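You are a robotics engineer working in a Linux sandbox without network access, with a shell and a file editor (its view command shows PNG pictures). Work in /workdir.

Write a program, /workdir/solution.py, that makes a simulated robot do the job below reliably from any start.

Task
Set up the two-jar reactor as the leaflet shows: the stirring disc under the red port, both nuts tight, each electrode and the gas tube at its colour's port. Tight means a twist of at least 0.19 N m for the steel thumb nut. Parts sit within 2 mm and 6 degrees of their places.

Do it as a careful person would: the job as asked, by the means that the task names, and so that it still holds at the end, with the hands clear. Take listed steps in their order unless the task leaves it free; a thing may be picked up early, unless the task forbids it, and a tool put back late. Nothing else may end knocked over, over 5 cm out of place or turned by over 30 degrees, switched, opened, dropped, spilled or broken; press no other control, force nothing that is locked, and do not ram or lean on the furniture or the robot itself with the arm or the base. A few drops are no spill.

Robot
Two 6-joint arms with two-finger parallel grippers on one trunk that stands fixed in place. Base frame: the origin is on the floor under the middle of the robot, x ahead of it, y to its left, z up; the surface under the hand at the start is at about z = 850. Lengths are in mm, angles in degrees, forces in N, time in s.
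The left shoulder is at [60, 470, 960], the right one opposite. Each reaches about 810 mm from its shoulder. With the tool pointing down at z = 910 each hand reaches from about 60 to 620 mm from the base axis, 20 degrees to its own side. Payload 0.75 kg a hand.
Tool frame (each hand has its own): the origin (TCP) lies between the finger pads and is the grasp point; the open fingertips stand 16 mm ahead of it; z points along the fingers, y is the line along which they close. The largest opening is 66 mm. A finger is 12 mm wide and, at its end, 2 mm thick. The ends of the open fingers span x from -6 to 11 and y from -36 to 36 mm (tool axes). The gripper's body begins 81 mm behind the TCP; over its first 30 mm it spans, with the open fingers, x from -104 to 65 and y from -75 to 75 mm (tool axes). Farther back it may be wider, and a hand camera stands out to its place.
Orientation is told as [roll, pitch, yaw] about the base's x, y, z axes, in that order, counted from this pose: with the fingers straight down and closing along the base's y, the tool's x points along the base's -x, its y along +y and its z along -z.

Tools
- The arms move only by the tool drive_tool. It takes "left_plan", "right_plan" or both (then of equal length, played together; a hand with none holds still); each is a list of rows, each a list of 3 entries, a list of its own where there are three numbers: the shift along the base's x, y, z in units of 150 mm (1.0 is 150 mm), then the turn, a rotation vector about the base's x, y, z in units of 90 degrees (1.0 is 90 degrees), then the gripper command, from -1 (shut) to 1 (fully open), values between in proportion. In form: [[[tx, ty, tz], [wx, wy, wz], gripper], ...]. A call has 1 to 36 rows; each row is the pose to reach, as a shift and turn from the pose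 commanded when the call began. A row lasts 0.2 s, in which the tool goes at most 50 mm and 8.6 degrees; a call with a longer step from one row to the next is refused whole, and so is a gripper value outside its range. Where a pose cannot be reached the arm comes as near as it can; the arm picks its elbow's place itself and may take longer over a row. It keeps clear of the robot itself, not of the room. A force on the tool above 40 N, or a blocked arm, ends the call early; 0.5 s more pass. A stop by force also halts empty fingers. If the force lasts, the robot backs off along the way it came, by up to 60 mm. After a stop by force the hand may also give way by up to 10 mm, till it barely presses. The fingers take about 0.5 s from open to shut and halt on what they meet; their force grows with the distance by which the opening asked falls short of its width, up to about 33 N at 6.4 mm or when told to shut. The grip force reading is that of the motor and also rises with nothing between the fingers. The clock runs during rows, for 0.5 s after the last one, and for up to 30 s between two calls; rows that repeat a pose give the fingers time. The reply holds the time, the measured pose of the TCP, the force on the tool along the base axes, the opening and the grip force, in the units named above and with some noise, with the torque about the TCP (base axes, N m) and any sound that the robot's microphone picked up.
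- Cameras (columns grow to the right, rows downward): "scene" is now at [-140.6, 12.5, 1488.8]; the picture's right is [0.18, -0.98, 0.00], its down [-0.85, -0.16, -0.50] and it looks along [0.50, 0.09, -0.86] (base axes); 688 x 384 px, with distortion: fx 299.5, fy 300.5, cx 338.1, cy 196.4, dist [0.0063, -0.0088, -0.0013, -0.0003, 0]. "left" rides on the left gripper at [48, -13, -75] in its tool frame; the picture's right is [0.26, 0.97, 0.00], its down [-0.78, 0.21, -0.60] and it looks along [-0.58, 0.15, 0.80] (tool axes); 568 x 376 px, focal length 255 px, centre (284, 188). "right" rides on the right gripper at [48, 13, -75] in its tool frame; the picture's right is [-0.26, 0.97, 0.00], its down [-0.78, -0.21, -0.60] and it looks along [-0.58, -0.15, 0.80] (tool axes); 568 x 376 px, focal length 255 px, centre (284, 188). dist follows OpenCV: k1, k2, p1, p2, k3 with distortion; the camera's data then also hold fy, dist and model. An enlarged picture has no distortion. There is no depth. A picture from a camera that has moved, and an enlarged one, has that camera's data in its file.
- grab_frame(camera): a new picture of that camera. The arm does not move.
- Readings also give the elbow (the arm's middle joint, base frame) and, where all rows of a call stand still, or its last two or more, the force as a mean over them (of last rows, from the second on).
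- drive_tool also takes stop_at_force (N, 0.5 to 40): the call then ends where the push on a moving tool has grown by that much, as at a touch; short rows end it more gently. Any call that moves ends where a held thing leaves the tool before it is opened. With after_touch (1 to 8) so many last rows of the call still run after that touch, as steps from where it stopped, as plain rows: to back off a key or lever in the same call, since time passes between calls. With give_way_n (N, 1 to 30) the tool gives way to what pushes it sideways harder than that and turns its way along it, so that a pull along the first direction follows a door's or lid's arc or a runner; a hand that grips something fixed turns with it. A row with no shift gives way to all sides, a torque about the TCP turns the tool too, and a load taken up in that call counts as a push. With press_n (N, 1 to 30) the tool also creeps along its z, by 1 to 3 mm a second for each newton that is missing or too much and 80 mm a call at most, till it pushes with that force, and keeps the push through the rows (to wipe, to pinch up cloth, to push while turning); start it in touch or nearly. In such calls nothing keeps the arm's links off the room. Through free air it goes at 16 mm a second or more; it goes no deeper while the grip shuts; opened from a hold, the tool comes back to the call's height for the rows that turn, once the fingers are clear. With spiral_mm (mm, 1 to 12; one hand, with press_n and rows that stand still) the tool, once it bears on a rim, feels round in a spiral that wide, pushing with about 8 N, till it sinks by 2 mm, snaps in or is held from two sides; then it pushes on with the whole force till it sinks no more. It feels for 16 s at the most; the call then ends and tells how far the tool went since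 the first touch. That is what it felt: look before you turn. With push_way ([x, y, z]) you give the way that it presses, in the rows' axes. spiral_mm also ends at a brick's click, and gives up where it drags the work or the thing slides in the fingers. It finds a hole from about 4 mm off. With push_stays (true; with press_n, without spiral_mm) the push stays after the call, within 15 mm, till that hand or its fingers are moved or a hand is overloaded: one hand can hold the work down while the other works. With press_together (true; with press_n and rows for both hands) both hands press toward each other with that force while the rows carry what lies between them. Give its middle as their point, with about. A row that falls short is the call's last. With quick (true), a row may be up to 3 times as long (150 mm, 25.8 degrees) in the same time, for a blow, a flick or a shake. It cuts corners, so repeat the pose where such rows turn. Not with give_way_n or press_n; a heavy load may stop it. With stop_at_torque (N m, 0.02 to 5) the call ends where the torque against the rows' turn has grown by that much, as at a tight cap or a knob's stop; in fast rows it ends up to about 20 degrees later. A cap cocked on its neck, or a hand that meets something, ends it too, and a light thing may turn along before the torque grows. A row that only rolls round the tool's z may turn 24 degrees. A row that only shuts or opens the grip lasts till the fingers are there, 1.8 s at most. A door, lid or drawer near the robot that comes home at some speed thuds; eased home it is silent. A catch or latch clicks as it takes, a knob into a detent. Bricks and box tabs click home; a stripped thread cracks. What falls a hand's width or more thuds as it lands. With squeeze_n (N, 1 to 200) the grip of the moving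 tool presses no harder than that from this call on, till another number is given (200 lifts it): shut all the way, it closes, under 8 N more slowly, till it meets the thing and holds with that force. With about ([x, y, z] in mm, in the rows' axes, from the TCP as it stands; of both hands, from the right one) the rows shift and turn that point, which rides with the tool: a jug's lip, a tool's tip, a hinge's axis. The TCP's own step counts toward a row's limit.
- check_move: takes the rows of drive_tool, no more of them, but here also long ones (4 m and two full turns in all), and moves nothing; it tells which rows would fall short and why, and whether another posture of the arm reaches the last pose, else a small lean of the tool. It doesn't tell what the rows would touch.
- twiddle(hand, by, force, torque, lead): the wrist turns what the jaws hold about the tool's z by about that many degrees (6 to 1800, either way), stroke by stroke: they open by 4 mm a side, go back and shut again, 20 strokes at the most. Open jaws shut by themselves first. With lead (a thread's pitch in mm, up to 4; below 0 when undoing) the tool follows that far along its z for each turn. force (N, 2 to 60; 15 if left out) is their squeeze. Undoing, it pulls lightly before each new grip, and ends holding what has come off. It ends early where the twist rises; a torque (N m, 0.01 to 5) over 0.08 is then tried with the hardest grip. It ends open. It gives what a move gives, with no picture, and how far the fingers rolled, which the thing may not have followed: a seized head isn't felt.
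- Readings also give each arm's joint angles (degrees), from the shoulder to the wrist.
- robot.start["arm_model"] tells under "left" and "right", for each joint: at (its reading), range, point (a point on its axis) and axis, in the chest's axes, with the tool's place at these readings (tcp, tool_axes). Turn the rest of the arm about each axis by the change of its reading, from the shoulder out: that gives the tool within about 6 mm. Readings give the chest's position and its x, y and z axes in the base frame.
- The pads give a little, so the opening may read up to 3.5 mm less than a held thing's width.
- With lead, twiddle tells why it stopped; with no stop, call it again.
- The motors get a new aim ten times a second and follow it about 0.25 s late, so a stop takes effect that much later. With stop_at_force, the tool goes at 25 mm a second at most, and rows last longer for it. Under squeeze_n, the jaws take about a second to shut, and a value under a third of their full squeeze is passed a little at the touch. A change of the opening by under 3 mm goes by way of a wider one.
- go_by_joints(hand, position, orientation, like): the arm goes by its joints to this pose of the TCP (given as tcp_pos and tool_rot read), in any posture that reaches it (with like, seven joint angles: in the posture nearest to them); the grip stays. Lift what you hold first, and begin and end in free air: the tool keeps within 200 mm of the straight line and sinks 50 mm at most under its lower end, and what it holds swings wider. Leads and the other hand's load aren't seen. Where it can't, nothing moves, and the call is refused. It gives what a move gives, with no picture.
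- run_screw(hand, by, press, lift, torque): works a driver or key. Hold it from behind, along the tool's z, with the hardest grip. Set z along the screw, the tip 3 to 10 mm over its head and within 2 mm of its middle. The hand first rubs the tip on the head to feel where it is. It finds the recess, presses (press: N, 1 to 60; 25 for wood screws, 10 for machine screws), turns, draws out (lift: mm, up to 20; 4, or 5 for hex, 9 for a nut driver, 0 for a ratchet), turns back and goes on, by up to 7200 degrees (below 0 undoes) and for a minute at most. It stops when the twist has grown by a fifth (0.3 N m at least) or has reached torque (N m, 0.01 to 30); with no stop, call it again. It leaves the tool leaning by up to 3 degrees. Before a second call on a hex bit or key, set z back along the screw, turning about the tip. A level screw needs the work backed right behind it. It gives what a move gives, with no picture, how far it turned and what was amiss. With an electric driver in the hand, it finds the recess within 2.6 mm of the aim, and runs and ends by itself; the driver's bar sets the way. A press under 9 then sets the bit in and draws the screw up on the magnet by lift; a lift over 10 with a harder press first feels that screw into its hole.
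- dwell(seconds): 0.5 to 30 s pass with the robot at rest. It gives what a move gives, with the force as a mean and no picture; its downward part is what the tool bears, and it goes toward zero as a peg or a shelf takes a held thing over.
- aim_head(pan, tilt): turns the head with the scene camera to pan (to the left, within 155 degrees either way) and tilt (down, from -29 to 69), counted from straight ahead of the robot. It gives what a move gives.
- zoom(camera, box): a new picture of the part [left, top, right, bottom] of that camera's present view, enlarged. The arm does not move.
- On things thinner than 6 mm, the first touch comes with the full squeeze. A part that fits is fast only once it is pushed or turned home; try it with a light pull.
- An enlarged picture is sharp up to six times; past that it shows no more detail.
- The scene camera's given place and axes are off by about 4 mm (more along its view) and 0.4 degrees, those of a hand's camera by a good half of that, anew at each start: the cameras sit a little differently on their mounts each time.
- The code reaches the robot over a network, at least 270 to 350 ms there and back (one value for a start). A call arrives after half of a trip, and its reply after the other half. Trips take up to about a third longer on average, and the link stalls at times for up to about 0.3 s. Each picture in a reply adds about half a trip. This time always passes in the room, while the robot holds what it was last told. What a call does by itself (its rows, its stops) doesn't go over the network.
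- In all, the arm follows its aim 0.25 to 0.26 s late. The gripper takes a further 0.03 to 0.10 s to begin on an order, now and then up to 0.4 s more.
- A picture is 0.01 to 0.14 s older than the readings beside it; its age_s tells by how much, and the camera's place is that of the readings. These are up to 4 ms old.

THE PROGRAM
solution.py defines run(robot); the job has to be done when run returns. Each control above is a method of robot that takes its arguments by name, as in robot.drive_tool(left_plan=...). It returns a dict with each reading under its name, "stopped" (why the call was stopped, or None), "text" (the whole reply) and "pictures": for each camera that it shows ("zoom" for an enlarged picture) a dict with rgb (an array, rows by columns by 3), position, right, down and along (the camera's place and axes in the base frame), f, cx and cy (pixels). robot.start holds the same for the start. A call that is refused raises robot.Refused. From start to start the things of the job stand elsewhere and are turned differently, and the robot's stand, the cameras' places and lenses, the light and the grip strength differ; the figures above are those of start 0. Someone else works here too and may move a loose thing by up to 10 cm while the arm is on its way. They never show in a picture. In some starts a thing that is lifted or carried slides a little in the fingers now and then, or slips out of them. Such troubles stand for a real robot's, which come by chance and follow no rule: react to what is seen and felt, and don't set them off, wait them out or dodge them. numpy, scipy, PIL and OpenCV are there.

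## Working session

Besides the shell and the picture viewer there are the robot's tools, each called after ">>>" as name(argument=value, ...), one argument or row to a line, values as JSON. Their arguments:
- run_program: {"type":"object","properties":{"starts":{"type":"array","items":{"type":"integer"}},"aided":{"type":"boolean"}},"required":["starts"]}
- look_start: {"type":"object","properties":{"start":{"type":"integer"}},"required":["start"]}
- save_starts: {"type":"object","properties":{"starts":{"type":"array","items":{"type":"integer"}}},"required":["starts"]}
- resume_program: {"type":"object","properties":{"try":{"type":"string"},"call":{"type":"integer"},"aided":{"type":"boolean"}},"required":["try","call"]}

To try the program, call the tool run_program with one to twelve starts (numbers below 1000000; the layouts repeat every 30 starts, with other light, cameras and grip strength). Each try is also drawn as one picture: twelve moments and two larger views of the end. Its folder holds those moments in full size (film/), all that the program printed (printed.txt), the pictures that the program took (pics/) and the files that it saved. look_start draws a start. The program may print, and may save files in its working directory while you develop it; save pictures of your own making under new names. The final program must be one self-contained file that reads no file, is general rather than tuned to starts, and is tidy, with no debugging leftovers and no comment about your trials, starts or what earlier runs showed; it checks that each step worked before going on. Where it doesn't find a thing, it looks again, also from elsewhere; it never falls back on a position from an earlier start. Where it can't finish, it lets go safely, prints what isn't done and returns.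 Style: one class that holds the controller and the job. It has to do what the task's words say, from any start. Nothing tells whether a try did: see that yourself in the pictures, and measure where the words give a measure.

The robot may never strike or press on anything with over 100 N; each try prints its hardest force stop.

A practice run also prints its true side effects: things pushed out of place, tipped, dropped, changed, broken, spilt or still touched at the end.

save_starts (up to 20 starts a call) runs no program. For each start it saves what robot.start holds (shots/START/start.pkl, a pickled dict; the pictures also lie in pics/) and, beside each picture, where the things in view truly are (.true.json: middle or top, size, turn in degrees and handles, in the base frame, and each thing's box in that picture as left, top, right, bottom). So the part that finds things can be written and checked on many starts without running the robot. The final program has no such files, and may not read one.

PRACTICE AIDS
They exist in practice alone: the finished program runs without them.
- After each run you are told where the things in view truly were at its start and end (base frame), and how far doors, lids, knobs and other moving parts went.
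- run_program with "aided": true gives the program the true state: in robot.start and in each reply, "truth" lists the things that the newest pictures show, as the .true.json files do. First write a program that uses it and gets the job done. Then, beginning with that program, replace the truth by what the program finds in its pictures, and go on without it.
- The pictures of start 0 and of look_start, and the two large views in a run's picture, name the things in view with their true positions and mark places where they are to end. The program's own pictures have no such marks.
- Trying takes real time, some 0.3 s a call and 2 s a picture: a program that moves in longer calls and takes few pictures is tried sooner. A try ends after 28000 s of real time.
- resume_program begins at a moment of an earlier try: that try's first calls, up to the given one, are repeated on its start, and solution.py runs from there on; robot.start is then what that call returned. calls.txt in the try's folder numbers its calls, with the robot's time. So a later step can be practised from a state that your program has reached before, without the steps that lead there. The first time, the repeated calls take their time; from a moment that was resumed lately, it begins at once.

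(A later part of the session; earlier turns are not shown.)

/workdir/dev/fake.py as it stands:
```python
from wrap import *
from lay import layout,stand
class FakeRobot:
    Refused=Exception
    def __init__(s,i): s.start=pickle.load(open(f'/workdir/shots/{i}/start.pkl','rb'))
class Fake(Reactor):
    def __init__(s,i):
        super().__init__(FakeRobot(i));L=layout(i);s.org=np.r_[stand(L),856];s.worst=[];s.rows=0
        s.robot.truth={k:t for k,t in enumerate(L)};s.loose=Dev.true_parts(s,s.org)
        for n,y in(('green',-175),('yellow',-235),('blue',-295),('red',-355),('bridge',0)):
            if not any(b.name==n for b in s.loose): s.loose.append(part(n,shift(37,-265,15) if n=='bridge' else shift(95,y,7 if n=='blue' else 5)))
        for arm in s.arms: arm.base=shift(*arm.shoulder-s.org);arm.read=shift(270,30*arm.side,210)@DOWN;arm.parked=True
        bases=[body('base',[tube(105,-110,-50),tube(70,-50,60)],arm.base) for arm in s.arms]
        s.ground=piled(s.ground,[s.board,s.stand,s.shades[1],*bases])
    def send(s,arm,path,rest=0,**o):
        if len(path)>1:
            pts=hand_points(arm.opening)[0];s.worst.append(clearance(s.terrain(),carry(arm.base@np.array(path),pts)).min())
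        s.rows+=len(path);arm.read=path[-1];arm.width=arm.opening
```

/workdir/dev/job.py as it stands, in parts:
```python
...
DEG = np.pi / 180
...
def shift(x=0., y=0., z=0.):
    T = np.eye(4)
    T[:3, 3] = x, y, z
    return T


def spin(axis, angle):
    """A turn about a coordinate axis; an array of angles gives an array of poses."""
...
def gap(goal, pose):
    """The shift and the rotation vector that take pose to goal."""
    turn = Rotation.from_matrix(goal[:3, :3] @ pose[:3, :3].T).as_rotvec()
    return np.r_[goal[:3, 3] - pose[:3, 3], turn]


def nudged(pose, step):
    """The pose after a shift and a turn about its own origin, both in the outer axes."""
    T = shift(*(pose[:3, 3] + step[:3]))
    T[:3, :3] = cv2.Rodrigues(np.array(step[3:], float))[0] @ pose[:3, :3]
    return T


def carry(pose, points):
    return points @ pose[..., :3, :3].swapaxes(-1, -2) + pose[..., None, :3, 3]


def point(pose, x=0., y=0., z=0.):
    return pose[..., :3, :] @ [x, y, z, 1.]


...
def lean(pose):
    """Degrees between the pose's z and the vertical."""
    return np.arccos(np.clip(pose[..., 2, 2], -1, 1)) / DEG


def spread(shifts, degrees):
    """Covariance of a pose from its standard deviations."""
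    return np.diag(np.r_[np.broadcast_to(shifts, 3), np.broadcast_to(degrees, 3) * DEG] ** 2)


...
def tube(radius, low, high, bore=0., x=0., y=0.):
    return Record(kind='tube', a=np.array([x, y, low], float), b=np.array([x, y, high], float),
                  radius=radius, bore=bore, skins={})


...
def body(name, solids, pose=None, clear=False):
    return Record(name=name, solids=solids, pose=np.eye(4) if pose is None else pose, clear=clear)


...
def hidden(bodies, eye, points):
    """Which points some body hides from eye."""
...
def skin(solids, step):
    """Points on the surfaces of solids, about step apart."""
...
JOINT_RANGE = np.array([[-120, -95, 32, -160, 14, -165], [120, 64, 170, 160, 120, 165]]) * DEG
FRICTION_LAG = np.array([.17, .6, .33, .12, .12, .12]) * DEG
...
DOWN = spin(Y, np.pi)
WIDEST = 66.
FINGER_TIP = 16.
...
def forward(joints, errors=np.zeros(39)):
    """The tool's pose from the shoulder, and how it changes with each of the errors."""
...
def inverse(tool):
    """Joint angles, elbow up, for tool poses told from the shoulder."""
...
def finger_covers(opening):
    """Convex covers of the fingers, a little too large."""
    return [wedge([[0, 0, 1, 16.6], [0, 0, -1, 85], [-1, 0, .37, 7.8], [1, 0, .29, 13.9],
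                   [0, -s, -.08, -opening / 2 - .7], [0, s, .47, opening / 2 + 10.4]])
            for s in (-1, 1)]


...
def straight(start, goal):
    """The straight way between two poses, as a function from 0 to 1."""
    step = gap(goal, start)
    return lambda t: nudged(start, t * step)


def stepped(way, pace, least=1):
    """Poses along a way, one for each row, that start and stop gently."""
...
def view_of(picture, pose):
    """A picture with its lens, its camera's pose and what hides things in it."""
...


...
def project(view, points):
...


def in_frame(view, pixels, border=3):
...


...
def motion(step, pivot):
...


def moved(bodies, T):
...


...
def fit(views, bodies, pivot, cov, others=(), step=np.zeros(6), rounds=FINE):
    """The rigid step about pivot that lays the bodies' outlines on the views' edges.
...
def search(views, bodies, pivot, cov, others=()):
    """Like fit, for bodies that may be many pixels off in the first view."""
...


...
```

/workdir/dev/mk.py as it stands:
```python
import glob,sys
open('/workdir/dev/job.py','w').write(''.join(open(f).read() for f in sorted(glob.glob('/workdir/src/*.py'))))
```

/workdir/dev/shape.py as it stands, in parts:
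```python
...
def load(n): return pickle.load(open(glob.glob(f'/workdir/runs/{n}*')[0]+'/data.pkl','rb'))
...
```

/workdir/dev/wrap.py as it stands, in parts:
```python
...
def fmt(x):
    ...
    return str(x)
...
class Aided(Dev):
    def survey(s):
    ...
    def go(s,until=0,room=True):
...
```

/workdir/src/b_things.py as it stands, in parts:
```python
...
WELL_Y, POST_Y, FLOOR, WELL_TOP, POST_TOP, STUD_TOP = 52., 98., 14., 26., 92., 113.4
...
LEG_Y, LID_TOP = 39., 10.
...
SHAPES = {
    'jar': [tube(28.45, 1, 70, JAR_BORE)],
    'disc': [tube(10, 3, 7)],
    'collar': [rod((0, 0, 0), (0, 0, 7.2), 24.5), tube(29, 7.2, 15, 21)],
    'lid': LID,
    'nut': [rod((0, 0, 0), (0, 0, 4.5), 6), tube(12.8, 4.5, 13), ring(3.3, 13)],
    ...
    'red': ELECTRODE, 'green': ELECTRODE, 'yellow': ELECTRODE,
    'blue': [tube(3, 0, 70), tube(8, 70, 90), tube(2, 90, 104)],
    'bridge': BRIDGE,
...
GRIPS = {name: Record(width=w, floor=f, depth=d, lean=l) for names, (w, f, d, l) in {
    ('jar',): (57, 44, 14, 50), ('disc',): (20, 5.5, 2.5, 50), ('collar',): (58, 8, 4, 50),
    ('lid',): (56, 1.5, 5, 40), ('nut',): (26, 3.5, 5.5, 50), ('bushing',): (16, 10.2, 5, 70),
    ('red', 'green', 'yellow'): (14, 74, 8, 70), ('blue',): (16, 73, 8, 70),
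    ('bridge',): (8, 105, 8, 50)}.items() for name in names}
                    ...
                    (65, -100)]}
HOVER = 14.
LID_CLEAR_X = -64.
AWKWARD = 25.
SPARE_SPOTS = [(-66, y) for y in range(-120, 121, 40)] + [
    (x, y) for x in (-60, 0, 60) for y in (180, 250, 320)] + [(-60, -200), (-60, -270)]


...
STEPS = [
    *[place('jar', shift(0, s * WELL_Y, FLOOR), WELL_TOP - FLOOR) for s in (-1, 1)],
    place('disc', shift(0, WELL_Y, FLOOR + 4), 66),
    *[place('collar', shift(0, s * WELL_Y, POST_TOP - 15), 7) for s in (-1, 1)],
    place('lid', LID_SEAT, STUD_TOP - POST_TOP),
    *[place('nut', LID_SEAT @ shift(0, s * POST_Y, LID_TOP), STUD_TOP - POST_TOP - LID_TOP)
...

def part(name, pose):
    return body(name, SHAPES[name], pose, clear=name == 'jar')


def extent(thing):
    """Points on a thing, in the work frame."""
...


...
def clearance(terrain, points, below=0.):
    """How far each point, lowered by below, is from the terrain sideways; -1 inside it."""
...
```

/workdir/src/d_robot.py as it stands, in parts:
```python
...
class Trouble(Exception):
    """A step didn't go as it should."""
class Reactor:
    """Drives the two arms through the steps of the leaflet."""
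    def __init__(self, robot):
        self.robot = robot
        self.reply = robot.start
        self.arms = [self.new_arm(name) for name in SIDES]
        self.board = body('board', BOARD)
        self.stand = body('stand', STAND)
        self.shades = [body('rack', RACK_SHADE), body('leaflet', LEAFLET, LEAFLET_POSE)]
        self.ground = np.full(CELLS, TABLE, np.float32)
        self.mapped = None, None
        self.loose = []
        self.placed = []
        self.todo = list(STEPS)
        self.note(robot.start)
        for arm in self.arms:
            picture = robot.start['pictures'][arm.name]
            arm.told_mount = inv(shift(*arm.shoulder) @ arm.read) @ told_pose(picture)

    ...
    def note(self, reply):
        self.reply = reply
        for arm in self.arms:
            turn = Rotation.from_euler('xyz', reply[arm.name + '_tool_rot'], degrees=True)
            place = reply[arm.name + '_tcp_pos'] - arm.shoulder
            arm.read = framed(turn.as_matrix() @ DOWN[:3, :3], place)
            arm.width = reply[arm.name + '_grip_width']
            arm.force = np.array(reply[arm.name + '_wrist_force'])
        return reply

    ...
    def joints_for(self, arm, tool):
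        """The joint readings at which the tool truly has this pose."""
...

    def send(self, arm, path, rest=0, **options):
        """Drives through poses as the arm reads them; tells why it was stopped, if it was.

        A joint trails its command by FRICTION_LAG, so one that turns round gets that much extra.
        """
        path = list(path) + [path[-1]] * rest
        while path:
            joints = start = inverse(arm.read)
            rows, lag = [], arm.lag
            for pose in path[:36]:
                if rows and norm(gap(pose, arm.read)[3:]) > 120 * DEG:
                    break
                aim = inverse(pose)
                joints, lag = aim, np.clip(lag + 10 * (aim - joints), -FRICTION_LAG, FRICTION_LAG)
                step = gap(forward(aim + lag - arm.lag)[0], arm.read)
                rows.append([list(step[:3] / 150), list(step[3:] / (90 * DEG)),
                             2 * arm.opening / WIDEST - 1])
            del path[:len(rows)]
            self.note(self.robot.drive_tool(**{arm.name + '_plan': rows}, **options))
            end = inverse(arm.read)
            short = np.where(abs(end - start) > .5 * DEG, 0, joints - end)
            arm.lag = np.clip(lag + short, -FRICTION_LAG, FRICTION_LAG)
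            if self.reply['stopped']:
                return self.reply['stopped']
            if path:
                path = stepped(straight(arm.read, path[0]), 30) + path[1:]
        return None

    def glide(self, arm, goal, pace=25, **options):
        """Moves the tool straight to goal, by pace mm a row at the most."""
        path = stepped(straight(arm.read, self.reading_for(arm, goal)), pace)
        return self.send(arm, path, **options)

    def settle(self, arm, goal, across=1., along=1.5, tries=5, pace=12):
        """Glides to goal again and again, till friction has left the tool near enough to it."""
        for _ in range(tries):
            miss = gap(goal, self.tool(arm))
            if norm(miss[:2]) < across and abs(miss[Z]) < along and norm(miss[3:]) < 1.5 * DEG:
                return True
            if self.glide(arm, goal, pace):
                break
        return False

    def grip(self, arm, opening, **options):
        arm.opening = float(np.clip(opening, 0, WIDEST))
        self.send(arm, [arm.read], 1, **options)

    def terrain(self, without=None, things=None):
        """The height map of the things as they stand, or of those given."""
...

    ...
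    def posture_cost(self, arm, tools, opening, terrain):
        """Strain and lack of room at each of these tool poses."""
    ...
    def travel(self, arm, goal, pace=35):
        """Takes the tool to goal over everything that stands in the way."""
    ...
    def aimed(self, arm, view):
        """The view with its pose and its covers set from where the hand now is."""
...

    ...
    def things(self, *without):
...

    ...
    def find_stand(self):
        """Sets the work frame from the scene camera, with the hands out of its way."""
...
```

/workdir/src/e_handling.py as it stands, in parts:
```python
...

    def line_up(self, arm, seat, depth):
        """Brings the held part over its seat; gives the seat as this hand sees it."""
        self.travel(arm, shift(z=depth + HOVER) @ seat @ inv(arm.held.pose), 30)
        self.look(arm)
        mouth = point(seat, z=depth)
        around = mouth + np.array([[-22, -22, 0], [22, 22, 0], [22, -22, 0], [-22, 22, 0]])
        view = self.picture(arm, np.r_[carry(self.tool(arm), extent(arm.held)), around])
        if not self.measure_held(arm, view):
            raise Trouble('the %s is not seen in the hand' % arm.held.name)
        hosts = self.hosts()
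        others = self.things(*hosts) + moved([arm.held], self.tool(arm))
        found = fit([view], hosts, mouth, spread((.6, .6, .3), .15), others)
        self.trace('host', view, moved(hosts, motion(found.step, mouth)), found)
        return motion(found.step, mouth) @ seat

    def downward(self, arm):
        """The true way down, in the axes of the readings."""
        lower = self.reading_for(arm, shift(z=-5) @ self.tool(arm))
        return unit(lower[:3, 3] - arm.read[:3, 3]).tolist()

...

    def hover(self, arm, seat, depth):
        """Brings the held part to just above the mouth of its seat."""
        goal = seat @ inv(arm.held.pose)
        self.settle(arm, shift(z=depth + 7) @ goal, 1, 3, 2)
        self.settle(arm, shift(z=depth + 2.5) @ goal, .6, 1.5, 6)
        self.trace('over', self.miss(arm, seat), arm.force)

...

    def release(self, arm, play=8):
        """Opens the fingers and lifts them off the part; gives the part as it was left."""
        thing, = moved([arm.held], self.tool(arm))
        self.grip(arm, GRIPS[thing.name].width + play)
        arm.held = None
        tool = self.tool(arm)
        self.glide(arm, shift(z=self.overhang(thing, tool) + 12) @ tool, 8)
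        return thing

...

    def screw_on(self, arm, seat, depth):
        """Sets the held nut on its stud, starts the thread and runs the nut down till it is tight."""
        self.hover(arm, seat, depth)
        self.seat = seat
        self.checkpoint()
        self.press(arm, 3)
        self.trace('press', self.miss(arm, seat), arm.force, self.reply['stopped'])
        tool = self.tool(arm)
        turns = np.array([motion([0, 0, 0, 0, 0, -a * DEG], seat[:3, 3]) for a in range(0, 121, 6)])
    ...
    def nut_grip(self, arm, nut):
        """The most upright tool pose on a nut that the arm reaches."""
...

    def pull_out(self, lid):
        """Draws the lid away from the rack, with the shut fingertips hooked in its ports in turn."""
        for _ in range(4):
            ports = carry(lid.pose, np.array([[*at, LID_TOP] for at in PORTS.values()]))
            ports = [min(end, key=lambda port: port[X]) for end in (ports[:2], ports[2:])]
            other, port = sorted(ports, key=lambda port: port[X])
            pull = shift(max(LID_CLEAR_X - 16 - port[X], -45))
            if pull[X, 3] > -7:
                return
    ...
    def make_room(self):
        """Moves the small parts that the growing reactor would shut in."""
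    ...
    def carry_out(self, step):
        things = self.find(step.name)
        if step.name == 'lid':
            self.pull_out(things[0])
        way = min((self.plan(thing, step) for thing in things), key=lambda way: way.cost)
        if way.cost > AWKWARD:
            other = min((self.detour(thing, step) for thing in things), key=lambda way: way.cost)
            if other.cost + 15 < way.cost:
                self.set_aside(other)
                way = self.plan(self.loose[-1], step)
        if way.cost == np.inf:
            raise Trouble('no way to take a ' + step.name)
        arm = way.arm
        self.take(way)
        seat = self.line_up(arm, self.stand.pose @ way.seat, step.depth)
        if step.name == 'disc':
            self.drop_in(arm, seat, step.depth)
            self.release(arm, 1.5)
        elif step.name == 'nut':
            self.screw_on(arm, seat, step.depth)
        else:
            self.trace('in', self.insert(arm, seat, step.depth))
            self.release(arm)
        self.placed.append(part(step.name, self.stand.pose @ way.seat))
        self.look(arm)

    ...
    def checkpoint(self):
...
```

View /workdir/pics/m.png

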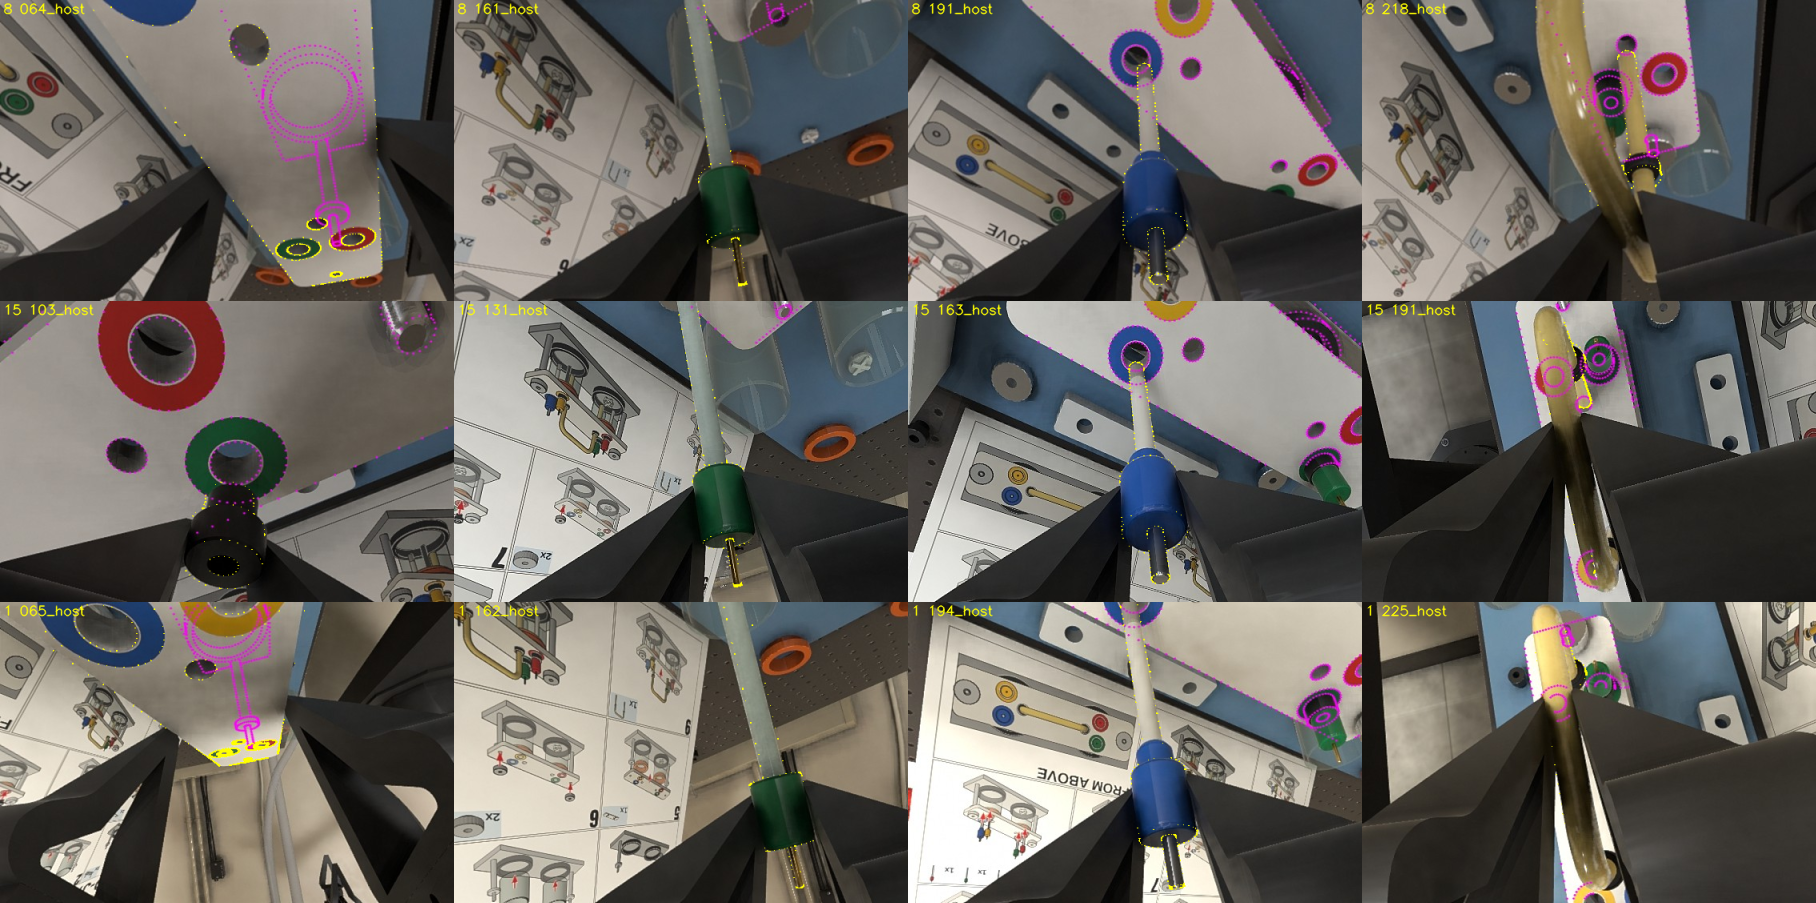

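```bash
cd /workdir && python3 - <<'E'
p='src/b_things.py';s=open(p).read()
s=s.replace("'blue': [tube(3, 0, 70), tube(8, 70, 90), tube(2, 90, 104)],","'blue': [tube(3, 0, 61), tube(5.2, 61, 70), tube(8, 70, 90), tube(2, 90, 104)],")
s=s.replace("HOVER = 14.\n","""HOVER = 14.
NUT_DROP, PITCH, TIGHT = 6.3, 1., .27
SECOND_MOUTH = {'jar': 6.5, 'blue': 9.}
PECKS = [(0, 0)] * 2 + [(r * np.cos(a * DEG), r * np.sin(a * DEG)) for r, angles in (
    (1.4, (0, 180, 60, 240, 120, 300)), (2.7, (0, 180, 90, 270, 45, 225, 135, 315))) for a in angles]
""")
s=s.replace('''def part(name, pose):''','''def mouth_marks(name):
    """Points round the openings that a part goes into, from the middle between them."""
    apart = {'lid': POST_Y, 'bridge': LEG_Y}.get(name, 0)
    radius = 29 if name in ('jar', 'disc', 'collar') else 9
    circle = point(spin(Z, np.arange(8) * np.pi / 4), radius)
    return np.r_[circle + [0, apart, 0], circle - [0, apart, 0]]


def part(name, pose):''')
open(p,'w').write(s)

p='src/d_robot.py';s=open(p).read()
a=s.index('    def send(');b=s.index('    def glide(')
s=s[:a]+'''    def drive(self, arm, steps, **options):
        """One call with a row for each step, a shift and a turn from the pose last commanded."""
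        rows = [[list(step[:3] / 150), list(step[3:] / (90 * DEG)), 2 * arm.opening / WIDEST - 1]
                for step in steps]
        self.note(self.robot.drive_tool(**{arm.name + '_plan': rows}, **options))
        arm.aim = arm.read if self.reply['stopped'] else nudged(arm.aim, steps[-1])
        return self.reply['stopped']

    def send(self, arm, path, rest=0, eager=10, **options):
        """Drives through poses as the arm reads them; tells why it was stopped, if it was.

        A joint trails its command by FRICTION_LAG, so one that turns round gets that much extra,
        the sooner the more eager the move is.
        """
        path = list(path) + [path[-1]] * rest
        while path:
            joints = start = inverse(arm.read)
            steps, lag = [], arm.lag
            for pose in path[:36]:
                if steps and norm(gap(pose, arm.read)[3:]) > 120 * DEG:
                    break
                lag = np.clip(lag + eager * (inverse(pose) - joints), -FRICTION_LAG, FRICTION_LAG)
                joints = inverse(pose)
                steps.append(gap(forward(joints + lag - arm.lag)[0], arm.read))
            del path[:len(steps)]
            stopped = self.drive(arm, steps, **options)
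            end = inverse(arm.read)
            short = np.where(abs(end - start) > .5 * DEG, 0, joints - end)
            arm.lag = np.clip(lag + short, -FRICTION_LAG, FRICTION_LAG)
            if stopped:
                return stopped
            if path:
                path = stepped(straight(arm.read, path[0]), 30) + path[1:]
        return None

'''+s[b:]
s=s.replace("            if self.glide(arm, goal, pace):\n","            if self.glide(arm, goal, pace, eager=10 if norm(miss[:3]) > 3 else .7):\n")
s=s.replace("        self.send(arm, [arm.read], 1, **options)","        self.drive(arm, [np.zeros(6)] * 2, **options)")
s=s.replace("            arm.told_mount =","            arm.aim = arm.read\n            arm.told_mount =")
s=s.replace("            arm.force = np.array(reply[arm.name + '_wrist_force'])","            arm.force = np.array(reply[arm.name + '_wrist_force'])\n            arm.twist = -arm.read[:3, Z] @ reply[arm.name + '_wrist_torque']")
open(p,'w').write(s)

p='src/e_handling.py';s=open(p).read()
a=s.index('    def line_up(');b=s.index('    def downward(')
s=s[:a]+'''    def peek(self, arm, over, marks):
        """A tool pose near over, and turned like it, from which the marks show past the part."""
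        offsets = np.stack(np.meshgrid(*[np.arange(-90, 91, 15.)] * 2, (0, 25)), -1).reshape(-1, 3)
        view = view_of(self.robot.start['pictures'][arm.name], over @ arm.mount)
        spots = (marks - offsets[:, None]).reshape(-1, 3)
        covers = [body('fingers', finger_covers(arm.width), over), *moved([arm.held], over)]
        shown = in_frame(view, project(view, spots), 15) & ~hidden(covers, view.pose[:3, 3], spots)
        tools = np.array([shift(*offset) @ over for offset in offsets])
        room = clearance(self.terrain(), carry(tools, extent(arm.held)), 8).min(1)
        costs = (self.posture_cost(arm, tools, arm.width, self.terrain()) + 100 * (room < 9)
                 + norm(offsets, axis=1) / 6 - 40 * shown.reshape(len(offsets), -1).mean(1))
        return tools[costs.argmin()] if np.isfinite(costs.min()) else over

    def find_seat(self, arm, seat, marks):
        """The seat as this hand sees it; follows the stand if that has slid."""
        hosts, middle = self.hosts(), marks.mean(0)
        others = self.things(*hosts) + (moved([arm.held], self.tool(arm)) if arm.held else [])
        wide = self.look(arm)
        close = self.picture(arm, np.r_[1.0 * marks + [20, 20, 0], marks - [20, 20, 0]])
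        found = search([wide, close], hosts, middle, spread((2.5, 2.5, .4), (.15, .15, 1)), others)
        self.trace('host', close, moved(hosts, motion(found.step, middle)), found)
        if found.count < 30 or found.score < .45:
            return seat
        slide = motion(found.step * [1, 1, 0, 0, 0, 1], middle)
        if norm(found.step[:2]) + 100 * abs(found.step[5]) > 1.5:
            for thing in [self.stand, *self.placed]:
                thing.pose = slide @ thing.pose
        found = fit([close], hosts, middle, spread((.6, .6, .3), .15), others) if False else found
        return shift(z=found.step[Z]) @ slide @ seat

    def line_up(self, arm, seat, depth):
        """Brings the held part over its seat; gives the seat as this hand sees it."""
        marks = carry(shift(z=depth) @ seat, mouth_marks(arm.held.name))
        hover = shift(z=depth + HOVER)
        self.travel(arm, self.peek(arm, hover @ seat @ inv(arm.held.pose), marks), 30)
        if not self.measure_held(arm, self.picture(arm, carry(self.tool(arm), extent(arm.held)))):
            raise Trouble('the %s is not seen in the hand' % arm.held.name)
        seat = self.find_seat(arm, seat, marks)
        self.travel(arm, hover @ seat @ inv(arm.held.pose), 20)
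        return seat

'''.replace("1.0 * marks","marks").replace("        found = fit([close], hosts, middle, spread((.6, .6, .3), .15), others) if False else found\n","")+s[b:]
a=s.index('    def hover(');b=s.index('    def release(')
s=s[:a]+'''    def sink(self, arm, seat, drop):
        """Lowers the held part by drop and steers it toward the axis of its seat."""
        step = self.miss(arm, seat) * [-.8, -.8, 0, 0, 0, -.8] - [0, 0, drop, 0, 0, 0]
        tool = self.tool(arm)
        return self.glide(arm, motion(step, (tool @ arm.held.pose)[:3, 3]) @ tool, 4, eager=0)

    def insert(self, arm, seat, mouths):
        """Lowers the held part into its seat, slowly at the heights where it enters an opening.

        Where it bears on a rim, it is lifted and set down again a little to one side.
        """
        start = mouths[0] + 9
        self.settle(arm, shift(z=start) @ seat @ inv(arm.held.pose), 1.2, 3, 3)
        heading = np.arctan2(*self.tool(arm)[1::-1, X])
        for peck in PECKS:
            aim = shift(*point(spin(Z, heading), *peck)) @ seat
            height, slack = self.miss(arm, seat)[Z], 0.
            for _ in range(40):
                mouth = max([m for m in mouths if m - 2.5 < height], default=-9)
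                drop = np.clip(min(height - mouth - 6, height + 1), 2.2, 12)
                if self.sink(arm, aim, drop):
                    raise Trouble('the %s met something hard' % arm.held.name)
                before, height = height, self.miss(arm, seat)[Z]
                slack = max(slack + drop - (before - height), 0) if before - height < .5 * drop else 0
                self.trace('down', self.miss(arm, aim), slack, arm.force)
                if slack > (6 if min(abs(height - np.array(mouths))) < 2.5 or height < 3 else 13):
                    break
            self.drive(arm, [np.array([0, 0, slack - 1, 0, 0, 0])])
            if height < 3:
                return
            self.trace('stall', self.picture(arm, carry(self.tool(arm), extent(arm.held))), moved([arm.held], self.tool(arm)))
            self.settle(arm, shift(z=height + 8) @ aim @ inv(arm.held.pose), 3, 2.5, 3)
        raise Trouble('the %s does not go in' % arm.held.name)

'''+s[b:]
a=s.index('    def screw_on(');b=s.index('    def pull_out(')
s=s[:a]+'''    def nut_grip(self, arm, seat):
        """The most upright tool pose on a nut that the arm reaches."""
        outward = np.arctan2(*(seat[:2, 3] - arm.base[:2, 3])[::-1])
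        for tilt in np.arange(0, 30) * DEG:
            tool = (shift(*point(seat, z=9)) @ spin(Z, outward) @ spin(Y, -tilt) @ DOWN
                    @ shift(z=3.5 - FINGER_TIP))
            if self.joints_for(arm, shift(z=8) @ tool)[2] > JOINT_RANGE[0, 2] + DEG:
                break
        return tool

    def command(self, arm, pose):
        """Sets the commanded pose outright, so that it is known exactly."""
        turn = Rotation.from_matrix(pose[:3, :3] @ DOWN[:3, :3].T).as_euler('xyz', degrees=True)
        self.note(self.robot.go_by_joints(
            hand=arm.name, position=list(pose[:3, 3] + arm.shoulder), orientation=list(turn),
            like=self.reply[arm.name + '_joint angles']))
        arm.aim = pose

    def roll(self, arm, angle, pace, **options):
        """Turns the last joint alone to an angle, by pace a row; tells how far, and any stop."""
        start, aim = inverse(arm.read)[5], arm.aim
        turns = np.linspace(0, angle - start, 2 + int(abs(angle - start) / pace))
        stopped = self.drive(arm, [np.r_[0, 0, 0, turn * aim[:3, Z]] for turn in turns], **options)
        turned = inverse(arm.read)[5] - start
        if stopped:
            self.drive(arm, [gap(aim @ spin(Z, turned), arm.aim)])
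        return turned, stopped

    def centre(self, arm, goal):
        """Shifts the tool to the place of goal, without turning it."""
        for _ in range(4):
            miss = gap(goal, self.tool(arm))[:3]
            if norm(miss[:2]) < 1.2 and abs(miss[Z]) < 1.5:
                break
            self.drive(arm, [np.r_[miss * share, 0, 0, 0] for share in (.5, 1)])

    def screw_on(self, arm, seat):
        """Runs the nut that sits on its stud down to the lid, and tightens it."""
        tool = self.nut_grip(arm, seat)
        arm.opening = GRIPS['nut'].width + 9
        self.travel(arm, shift(z=30) @ tool)
        self.command(arm, shift(z=5) @ arm.read)
        self.trace('commanded', gap(arm.read, arm.aim))
        self.settle(arm, shift(z=24) @ tool, 2, 5, 3)
        self.glide(arm, shift(z=8) @ tool, 6)
        self.trace('regrip', lean(tool @ DOWN), gap(self.tool(arm), tool), gap(arm.read, arm.aim))
        self.checkpoint()
        swing = min(np.arcsin(min(6 / max(lean(tool @ DOWN), 1), 1)) * 1.6, 140 * DEG)
        height = NUT_DROP
        for stroke in range(int(4500 * DEG / swing / 2)):
            self.roll(arm, -swing, 23 * DEG)
            self.trace('back', gap(self.tool(arm), tool), arm.twist)
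            self.centre(arm, shift(z=.7 * height) @ tool)
            if stroke % 3 == 0:
                self.trace('nut', self.picture(arm, carry(seat, skin(SHAPES['nut'], 8))), [part('nut', shift(z=height) @ seat)])
                self.truth_now('nut')
            self.grip(arm, GRIPS['nut'].width - 4.5)
            self.trace('gripped', gap(self.tool(arm), tool), arm.width, arm.force, self.reply[arm.name + '_gripper_force'])
            turned, stopped = self.roll(arm, swing, 18 * DEG, stop_at_torque=.15)
            height = max(height - PITCH * turned / (2 * np.pi), 0)
            self.trace('turned', turned / DEG, height, gap(self.tool(arm), tool), arm.twist, arm.force, stopped)
            self.grip(arm, GRIPS['nut'].width + 9)
            if stopped and height < 2:
                break
        self.roll(arm, -30 * DEG, 23 * DEG)
        self.centre(arm, tool)
        self.grip(arm, 0)
        self.checkpoint()
        for _ in range(30):
            self.drive(arm, [np.r_[0, 0, 0, 2 * DEG * arm.aim[:3, Z]]] * 3)
            self.trace('tight', inverse(arm.read)[5] / DEG, inverse(arm.aim)[5] / DEG, arm.twist, self.reply['stopped'])
            if abs(arm.twist) > .42:
                break
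        self.drive(arm, [np.r_[0, 0, 0, -2 * DEG * arm.aim[:3, Z]]])
        self.grip(arm, GRIPS['nut'].width + 9)
        self.trace('nut', self.picture(arm, carry(seat, skin(SHAPES['nut'], 8))), [part('nut', seat)])
        self.truth_now('nut', 'lid')
        self.glide(arm, shift(z=30) @ self.tool(arm), 8)

'''+s[b:]
s=s.replace('''            self.screw_on(arm, seat, step.depth)
        else:
            self.trace('in', self.insert(arm, seat, step.depth))
''','''            self.insert(arm, shift(z=NUT_DROP) @ seat, [step.depth - NUT_DROP])
            self.release(arm)
            self.screw_on(arm, seat)
        else:
            self.insert(arm, seat, [step.depth, SECOND_MOUTH.get(step.name, step.depth)])
''')
open(p,'w').write(s)
E
cat > solution.py <<'E'
import sys
sys.path.insert(0,'/workdir/dev')
from wrap import *
def run(robot):
    s=Aided(robot);s.find_stand();s.survey()
    s.make_room()
    s.todo=[STEPS[k] for k in (5,6,7,8,11)]
    s.go(room=False)
E
python3 dev/mk.py; cat > dev/sim.py <<'E'
"""A crude kinematic stand-in for the robot: exercises the code paths without pictures."""
from fake import *
class Rob:
    Refused=Exception
    def __init__(s,i,owner): s.start=pickle.load(open(f'/workdir/shots/{i}/start.pkl','rb'));s.o=owner;s.n=0
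    def reply(s):
        r=dict(s.start);r['stopped']=None;s.n+=1
        for a in s.o.arms:
            r[a.name+'_tcp_pos']=a.true[:3,3]+a.shoulder;r[a.name+'_tool_rot']=Rotation.from_matrix(a.true[:3,:3]@DOWN[:3,:3].T).as_euler('xyz',degrees=True);r[a.name+'_grip_width']=a.w
        return r
    def drive_tool(s,**k):
        for a in s.o.arms:
            if a.name+'_plan' in k:
                R=k[a.name+'_plan'];assert 1<=len(R)<=36;prev=a.true
                for t,w,g in R:
                    T=nudged(a.true,np.r_[np.array(t)*150,np.array(w)*90*DEG]);d=gap(T,prev);prev=T
                    assert norm(d[:3])<=50 and (norm(d[3:])<=8.6*DEG or (norm(d[3:])<24*DEG and norm(d[:3])<1e-6)),d
                if a.held: 
                    low=(a.base@T@a.held.pose)[2,3]
                    if s.o.floor is not None and low<s.o.floor: T=shift(z=s.o.floor-low)@T
                a.true=T;a.w=max((g+1)*33,s.o.wmin)
        return s.reply()
    def go_by_joints(s,hand,position,orientation,like): return s.reply()
class Sim(Fake):
    def __init__(s,i):
        super().__init__(i);s.robot=Rob(i,s);s.floor=None;s.wmin=0
        for a in s.arms: a.true=a.read;a.w=66
    send=Reactor.send
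    def picture(s,arm,points=None): return s.aimed(arm,view_of(s.robot.start['pictures'][arm.name],None))
    def examine(s,arm,thing,like): s.wmin=GRIPS[thing.name].width-1;s.floor=None;return True
    def measure_held(s,*a): return True
    def look(s,arm): return s.picture(arm)
    def insert(s,arm,seat,m): s.floor=seat[2,3];super().insert(arm,seat,m);s.floor=None
    def find(s,n): return [b for b in s.loose if b.name==n]
    def truth_now(s,*a): pass
    def trace(s,*a):
        if a[0] in s.show: print(s.robot.n,*[fmt(x) for x in a if not hasattr(x,'rgb')])
    show=()
E
cd dev; time python3 -c "
from sim import *
s=Sim(0);s.show=('plan','regrip');s.todo=[STEPS[k] for k in (0,5,6,8,11,14,15)]
P=s.peek
def peek(a,o,m): r=P(a,o,m);print('   peek',fmt(gap(r,o)[:3]));return r
s.peek=peek
while s.todo: s.carry_out(s.todo[0]);s.todo.pop(0)
print(s.robot.n)
"
```

```text
0 plan jar left 10 0.54 [0.0 -52.0 14.0 0.0 0.0 -60.0]
   peek [0.0 15.0 0.0]
37 plan lid right 10 0.48 [0.0 0.0 92.0 0.0 0.0 0.0]
   peek [-60.0 -60.0 0.0]
66 plan nut left 10 12.67 [0.0 98.0 102.0 0.0 0.0 0.0]
   peek [15.0 0.0 0.0]
92 regrip 0.00 [-2.8 1.4 13.5 -0.5 -0.6 -0.3] [0.0 0.0 -5.0 -0.0 -0.0 -0.0]
194 plan bushing left 5 0.11 [14.0 59.0 93.0 0.0 0.0 0.0]
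   peek [15.0 0.0 0.0]
222 plan green right 30 4.39 [14.0 59.0 39.0 0.0 0.0 60.0]
   peek [0.0 -30.0 0.0]
260 plan blue right 5 0.36 [14.0 -59.0 32.0 0.0 0.0 60.0]
   peek [15.0 0.0 0.0]
299 plan bridge right 20 2.48 [0.0 0.0 40.0 0.0 0.0 0.0]
   peek [-60.0 -45.0 0.0]
327
real	0m24.337s
user	0m23.090s
sys	0m0.682s
```

>>> run_program(
  starts=[0,1,5,15,17],
  aided=true,
)

```text
start 0: the program ran to its end; ended at 901 s after 521 calls; force stops 0; side effects: none; picture: runs/020_start0/film.png
truly, at the start (base frame, mm): cell jar middle [257.0, 287.0, 891.0], turned -3.0 degrees; sealing collar middle [342.0, 473.0, 857.0], turned 102.0 degrees; cell jar middle [341.0, 171.0, 891.0], turned 94.0 degrees; sealing collar middle [386.0, 379.0, 863.0], turned -17.0 degrees; stirring disc middle [323.0, 330.0, 861.0], turned 68.0 degrees; cell lid middle [243.0, -255.0, 861.0], turned -90.0 degrees; bushing middle [329.0, 226.0, 865.0], turned 105.0 degrees; bushing middle [214.0, 59.0, 865.0], turned 155.0 degrees; working electrode middle [380.0, -345.0, 912.0], turned -90.0 degrees; reference electrode middle [380.0, -165.0, 912.0], turned -90.0 degrees; counter electrode middle [380.0, -225.0, 912.0], turned -90.0 degrees; gas tube middle [380.0, -285.0, 915.0], turned -90.0 degrees; salt bridge middle [322.0, -255.0, 930.0], turned -90.0 degrees; steel thumb nut middle [368.0, 107.0, 862.0], turned 74.0 degrees; steel thumb nut middle [387.0, -117.0, 862.0], turned -25.0 degrees; set-up board middle [305.0, 10.0, 891.0], turned -90.0 degrees
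truly, at the end (base frame, mm): cell jar middle [257.0, 287.0, 891.0], turned -3.0 degrees; sealing collar middle [342.0, 473.0, 857.0], turned 102.0 degrees; cell jar middle [341.0, 171.0, 891.0], turned 94.0 degrees; sealing collar middle [386.0, 379.0, 863.0], turned -17.0 degrees; stirring disc middle [323.0, 330.0, 861.0], turned 68.0 degrees; cell lid middle [288.0, 7.0, 953.0], turned -90.0 degrees; bushing middle [301.0, 65.0, 958.0], turned 157.0 degrees; bushing middle [214.0, 59.0, 865.0], turned 155.0 degrees; bushing middle [435.0, -191.0, 859.0], turned 172.0 degrees; working electrode middle [379.0, -345.0, 912.0], turned -90.0 degrees; reference electrode middle [301.0, 65.0, 946.0], turned -30.0 degrees; counter electrode middle [379.0, -225.0, 912.0], turned -90.0 degrees; gas tube middle [379.0, -285.0, 915.0], turned -90.0 degrees; salt bridge middle [321.0, -255.0, 930.0], turned -90.0 degrees; steel thumb nut middle [288.0, -91.0, 966.0], turned 171.0 degrees; steel thumb nut middle [289.0, 105.0, 965.0], turned 37.0 degrees
truly, parts that move: heat knob turns from 0 (shut) to 280 (open) degrees: 0 at the start, 0 to 0 on the way, 0 at the end
521 calls 70 pics cpu 76

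start 1: the program ran to its end; ended at 794 s after 481 calls; force stops 0; side effects: none; picture: runs/020_start1/film.png
truly, at the start (base frame, mm): cell jar middle [378.0, 298.0, 891.0], turned -40.0 degrees; sealing collar middle [379.0, 439.0, 863.0], turned 55.0 degrees; cell jar middle [491.0, 229.0, 891.0], turned -28.0 degrees; sealing collar middle [524.0, 431.0, 863.0], turned 49.0 degrees; stirring disc middle [446.0, 349.0, 861.0], turned 126.0 degrees; cell lid middle [393.0, -205.0, 861.0], turned -90.0 degrees; bushing middle [378.0, 191.0, 865.0], turned 80.0 degrees; bushing middle [349.0, -6.0, 865.0], turned -178.0 degrees; working electrode middle [530.0, -295.0, 912.0], turned -90.0 degrees; reference electrode middle [530.0, -115.0, 912.0], turned -90.0 degrees; counter electrode middle [530.0, -175.0, 912.0], turned -90.0 degrees; gas tube middle [530.0, -235.0, 915.0], turned -90.0 degrees; salt bridge middle [472.0, -205.0, 930.0], turned -90.0 degrees; steel thumb nut middle [530.0, 165.0, 862.0], turned -90.0 degrees; steel thumb nut middle [525.0, -55.0, 862.0], turned -80.0 degrees; jar stand middle [435.0, 60.0, 913.0], turned -90.0 degrees
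truly, at the end (base frame, mm): cell jar middle [378.0, 298.0, 891.0], turned -40.0 degrees; sealing collar middle [379.0, 439.0, 863.0], turned 55.0 degrees; cell jar middle [491.0, 229.0, 891.0], turned -28.0 degrees; sealing collar middle [524.0, 431.0, 863.0], turned 49.0 degrees; stirring disc middle [446.0, 349.0, 861.0], turned 126.0 degrees; cell lid middle [438.0, 61.0, 953.0], turned -91.0 degrees; bushing middle [452.0, 119.0, 958.0], turned -69.0 degrees; bushing middle [378.0, 191.0, 865.0], turned 80.0 degrees; bushing middle [349.0, -6.0, 865.0], turned -178.0 degrees; working electrode middle [530.0, -295.0, 912.0], turned -90.0 degrees; reference electrode middle [125.0, -112.0, 52.0], turned -19.0 degrees; counter electrode middle [530.0, -175.0, 912.0], turned -90.0 degrees; gas tube middle [530.0, -235.0, 915.0], turned -90.0 degrees; salt bridge middle [472.0, -205.0, 930.0], turned -90.0 degrees; steel thumb nut middle [438.0, 158.0, 965.0], turned -104.0 degrees; steel thumb nut middle [525.0, -55.0, 862.0], turned -80.0 degrees
nut no way to take a nut
nut no way to take a nut
green the green does not go in
green no way to take a green
481 calls 67 pics cpu 104

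start 5: the program crashed; ended at 611 s after 321 calls; force stops 0; side effects: tc nut is still touched; tc lid is still touched; picture: runs/020_start5/film.png
truly, at the start (base frame, mm): cell jar middle [357.0, 190.0, 891.0], turned -90.0 degrees; sealing collar middle [339.0, 351.0, 863.0], turned 21.0 degrees; cell jar middle [446.0, 224.0, 891.0], turned 138.0 degrees; sealing collar middle [488.0, 374.0, 863.0], turned -75.0 degrees; stirring disc middle [371.0, 459.0, 855.0], turned 46.0 degrees; cell lid middle [319.0, -252.0, 861.0], turned -90.0 degrees; bushing middle [447.0, 4.0, 865.0], turned 49.0 degrees; bushing middle [389.0, -152.0, 865.0], turned 126.0 degrees; bushing middle [552.0, -163.0, 859.0], turned 75.0 degrees; working electrode middle [480.0, -345.0, 912.0], turned -90.0 degrees; reference electrode middle [480.0, -165.0, 912.0], turned -90.0 degrees; counter electrode middle [480.0, -225.0, 912.0], turned -90.0 degrees; gas tube middle [480.0, -285.0, 915.0], turned -90.0 degrees; salt bridge middle [422.0, -255.0, 930.0], turned -90.0 degrees; steel thumb nut middle [478.0, 126.0, 862.0], turned 101.0 degrees; notebook middle [430.0, -695.0, 856.0], turned -94.0 degrees
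truly, at the end (base frame, mm): cell jar middle [357.0, 190.0, 891.0], turned -90.0 degrees; sealing collar middle [339.0, 351.0, 863.0], turned 21.0 degrees; cell jar middle [446.0, 224.0, 891.0], turned 138.0 degrees; sealing collar middle [488.0, 374.0, 863.0], turned -75.0 degrees; cell lid middle [393.0, 4.0, 959.0], turned -92.0 degrees; bushing middle [318.0, -30.0, 865.0], turned 108.0 degrees; bushing middle [389.0, -152.0, 865.0], turned 126.0 degrees; bushing middle [552.0, -163.0, 859.0], turned 75.0 degrees; working electrode middle [480.0, -345.0, 912.0], turned -90.0 degrees; reference electrode middle [480.0, -165.0, 912.0], turned -90.0 degrees; counter electrode middle [480.0, -225.0, 912.0], turned -90.0 degrees; gas tube middle [480.0, -285.0, 915.0], turned -90.0 degrees; salt bridge middle [422.0, -255.0, 930.0], turned -90.0 degrees; steel thumb nut middle [398.0, 101.0, 970.0], turned 123.0 degrees; steel thumb nut middle [394.0, -95.0, 973.0], turned -129.0 degrees; set-up board middle [405.0, 10.0, 891.0], turned -90.0 degrees
truly, parts that move: heat knob turns from 0 (shut) to 280 (open) degrees: 0 at the start, 0 to 0 on the way, 0 at the end; stirring speed knob turns from 0 (shut) to 280 (open) degrees: 0 at the start, 0 to 0 on the way, 0 at the end
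Traceback (most recent call last):
  File "solution.py", line 8, in run
    s.go(room=False)
    ~~~~^^^^^^^^^^^^
  File "/workdir/dev/wrap.py", line 78, in go
    try: s.carry_out(s.todo[0]);break
         ~~~~~~~~~~~^^^^^^^^^^^
  File "/workdir/dev/job.py", line 1515, in carry_out
    self.screw_on(arm, seat)
    ~~~~~~~~~~~~~^^^^^^^^^^^
  File "/workdir/dev/job.py", line 1408, in screw_on
    turned, stopped = self.roll(arm, swing, 18 * DEG, stop_at_torque=.15)
                      ~~~~~~~~~^^^^^^^^^^^^^^^^^^^^^^^^^^^^^^^^^^^^^^^^^^
  File "/workdir/dev/job.py", line 1375, in roll
    self.drive(arm, [gap(aim @ spin(Z, turned), arm.aim)])
    ~~~~~~~~~~^^^^^^^^^^^^^^^^^^^^^^^^^^^^^^^^^^^^^^^^^^^^
  File "/workdir/dev/job.py", line 865, in drive
    self.note(self.robot.drive_tool(**{arm.name + '_plan': rows}, **options))
              ~~~~~~~~~~~~~~~~~~~~~^^^^^^^^^^^^^^^^^^^^^^^^^^^^^^^^^^^^^^^^^
  File "/workdir/dev/wrap.py", line 15, in call
    s.n+=1;r=getattr(s.r,k)(**kw);s.keep(r);s.t=r.get('time_s',s.t);s.pics+=bool(r.get('pictures'))
             ~~~~~~~~~~~~~~^^^^^^
Refused: row 1 steps farther than a row can; nothing moved

start 15: the program ran to its end; ended at 423 s after 208 calls; force stops 0; side effects: tc nut is still touched; picture: runs/020_start15/film.png
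truly, at the start (base frame, mm): cell jar middle [422.0, 159.0, 891.0], turned 121.0 degrees; sealing collar middle [408.0, 427.0, 857.0], turned -87.0 degrees; cell jar middle [505.0, 140.0, 891.0], turned -90.0 degrees; sealing collar middle [518.0, 322.0, 863.0], turned 13.0 degrees; stirring disc middle [448.0, 237.0, 861.0], turned -150.0 degrees; cell lid middle [427.0, -287.0, 861.0], turned -89.0 degrees; bushing middle [605.0, -197.0, 859.0], turned -18.0 degrees; bushing middle [497.0, 208.0, 865.0], turned -35.0 degrees; working electrode middle [530.0, -395.0, 912.0], turned -90.0 degrees; reference electrode middle [530.0, -215.0, 912.0], turned -90.0 degrees; counter electrode middle [530.0, -275.0, 912.0], turned -90.0 degrees; gas tube middle [530.0, -335.0, 915.0], turned -90.0 degrees; salt bridge middle [472.0, -305.0, 930.0], turned -90.0 degrees; steel thumb nut middle [507.0, 78.0, 862.0], turned -42.0 degrees; jar stand middle [435.0, -40.0, 913.0], turned -90.0 degrees; notebook middle [480.0, -745.0, 856.0], turned -94.0 degrees
truly, at the end (base frame, mm): cell jar middle [422.0, 159.0, 891.0], turned 121.0 degrees; sealing collar middle [408.0, 427.0, 857.0], turned -87.0 degrees; cell jar middle [505.0, 140.0, 891.0], turned -90.0 degrees; sealing collar middle [518.0, 322.0, 863.0], turned 13.0 degrees; cell lid middle [435.0, -41.0, 953.0], turned -90.0 degrees; bushing middle [449.0, 17.0, 958.0], turned 24.0 degrees; reference electrode middle [449.0, 17.0, 946.0], turned -120.0 degrees; salt bridge middle [472.0, -305.0, 930.0], turned -90.0 degrees; steel thumb nut middle [507.0, 78.0, 862.0], turned -42.0 degrees; notebook middle [480.0, -745.0, 856.0], turned -94.0 degrees
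truly, parts that move: heat knob turns from 0 (shut) to 280 (open) degrees: 0 at the start, 0 to 0 on the way, 0 at the end; stirring speed knob turns from 0 (shut) to 280 (open) degrees: 0 at the start, 0 to 0 on the way, 0 at the end
nut the nut is not where it was
nut the nut is not where it was
nut no way to take a nut
nut no way to take a nut
208 calls 48 pics cpu 116

start 17: the program ran to its end; ended at 828 s after 502 calls; force stops 0; side effects: none; picture: runs/020_start17/film.png
truly, at the start (base frame, mm): cell jar middle [257.0, 340.0, 891.0], turned -90.0 degrees; sealing collar middle [387.0, 604.0, 857.0], turned -39.0 degrees; cell jar middle [355.0, 340.0, 891.0], turned -90.0 degrees; sealing collar middle [341.0, 449.0, 863.0], turned 105.0 degrees; stirring disc middle [277.0, 515.0, 861.0], turned -84.0 degrees; cell lid middle [243.0, -105.0, 861.0], turned -90.0 degrees; bushing middle [356.0, 109.0, 865.0], turned -119.0 degrees; bushing middle [213.0, 66.0, 865.0], turned 14.0 degrees; bushing middle [293.0, 7.0, 865.0], turned -16.0 degrees; reference electrode middle [380.0, -15.0, 912.0], turned -90.0 degrees; counter electrode middle [380.0, -75.0, 912.0], turned -90.0 degrees; gas tube middle [380.0, -135.0, 915.0], turned -90.0 degrees; salt bridge middle [322.0, -105.0, 930.0], turned -90.0 degrees; steel thumb nut middle [390.0, 252.0, 862.0], turned -18.0 degrees; steel thumb nut middle [380.0, 55.0, 862.0], turned -90.0 degrees; set-up board middle [305.0, 160.0, 891.0], turned -90.0 degrees
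truly, at the end (base frame, mm): cell jar middle [257.0, 340.0, 891.0], turned -90.0 degrees; sealing collar middle [387.0, 604.0, 857.0], turned -39.0 degrees; cell jar middle [355.0, 340.0, 891.0], turned -90.0 degrees; sealing collar middle [341.0, 449.0, 863.0], turned 105.0 degrees; stirring disc middle [277.0, 515.0, 861.0], turned -84.0 degrees; cell lid middle [282.0, 159.0, 953.0], turned -91.0 degrees; bushing middle [213.0, 66.0, 865.0], turned 14.0 degrees; bushing middle [297.0, 218.0, 958.0], turned 7.0 degrees; working electrode middle [380.0, -195.0, 912.0], turned -90.0 degrees; reference electrode middle [297.0, 219.0, 946.0], turned -24.0 degrees; counter electrode middle [380.0, -75.0, 912.0], turned -90.0 degrees; gas tube middle [380.0, -135.0, 915.0], turned -90.0 degrees; salt bridge middle [322.0, -105.0, 930.0], turned -90.0 degrees; steel thumb nut middle [284.0, 258.0, 965.0], turned 23.0 degrees; steel thumb nut middle [281.0, 62.0, 965.0], turned 18.0 degrees; notebook middle [330.0, -545.0, 856.0], turned -94.0 degrees
502 calls 70 pics cpu 69
```

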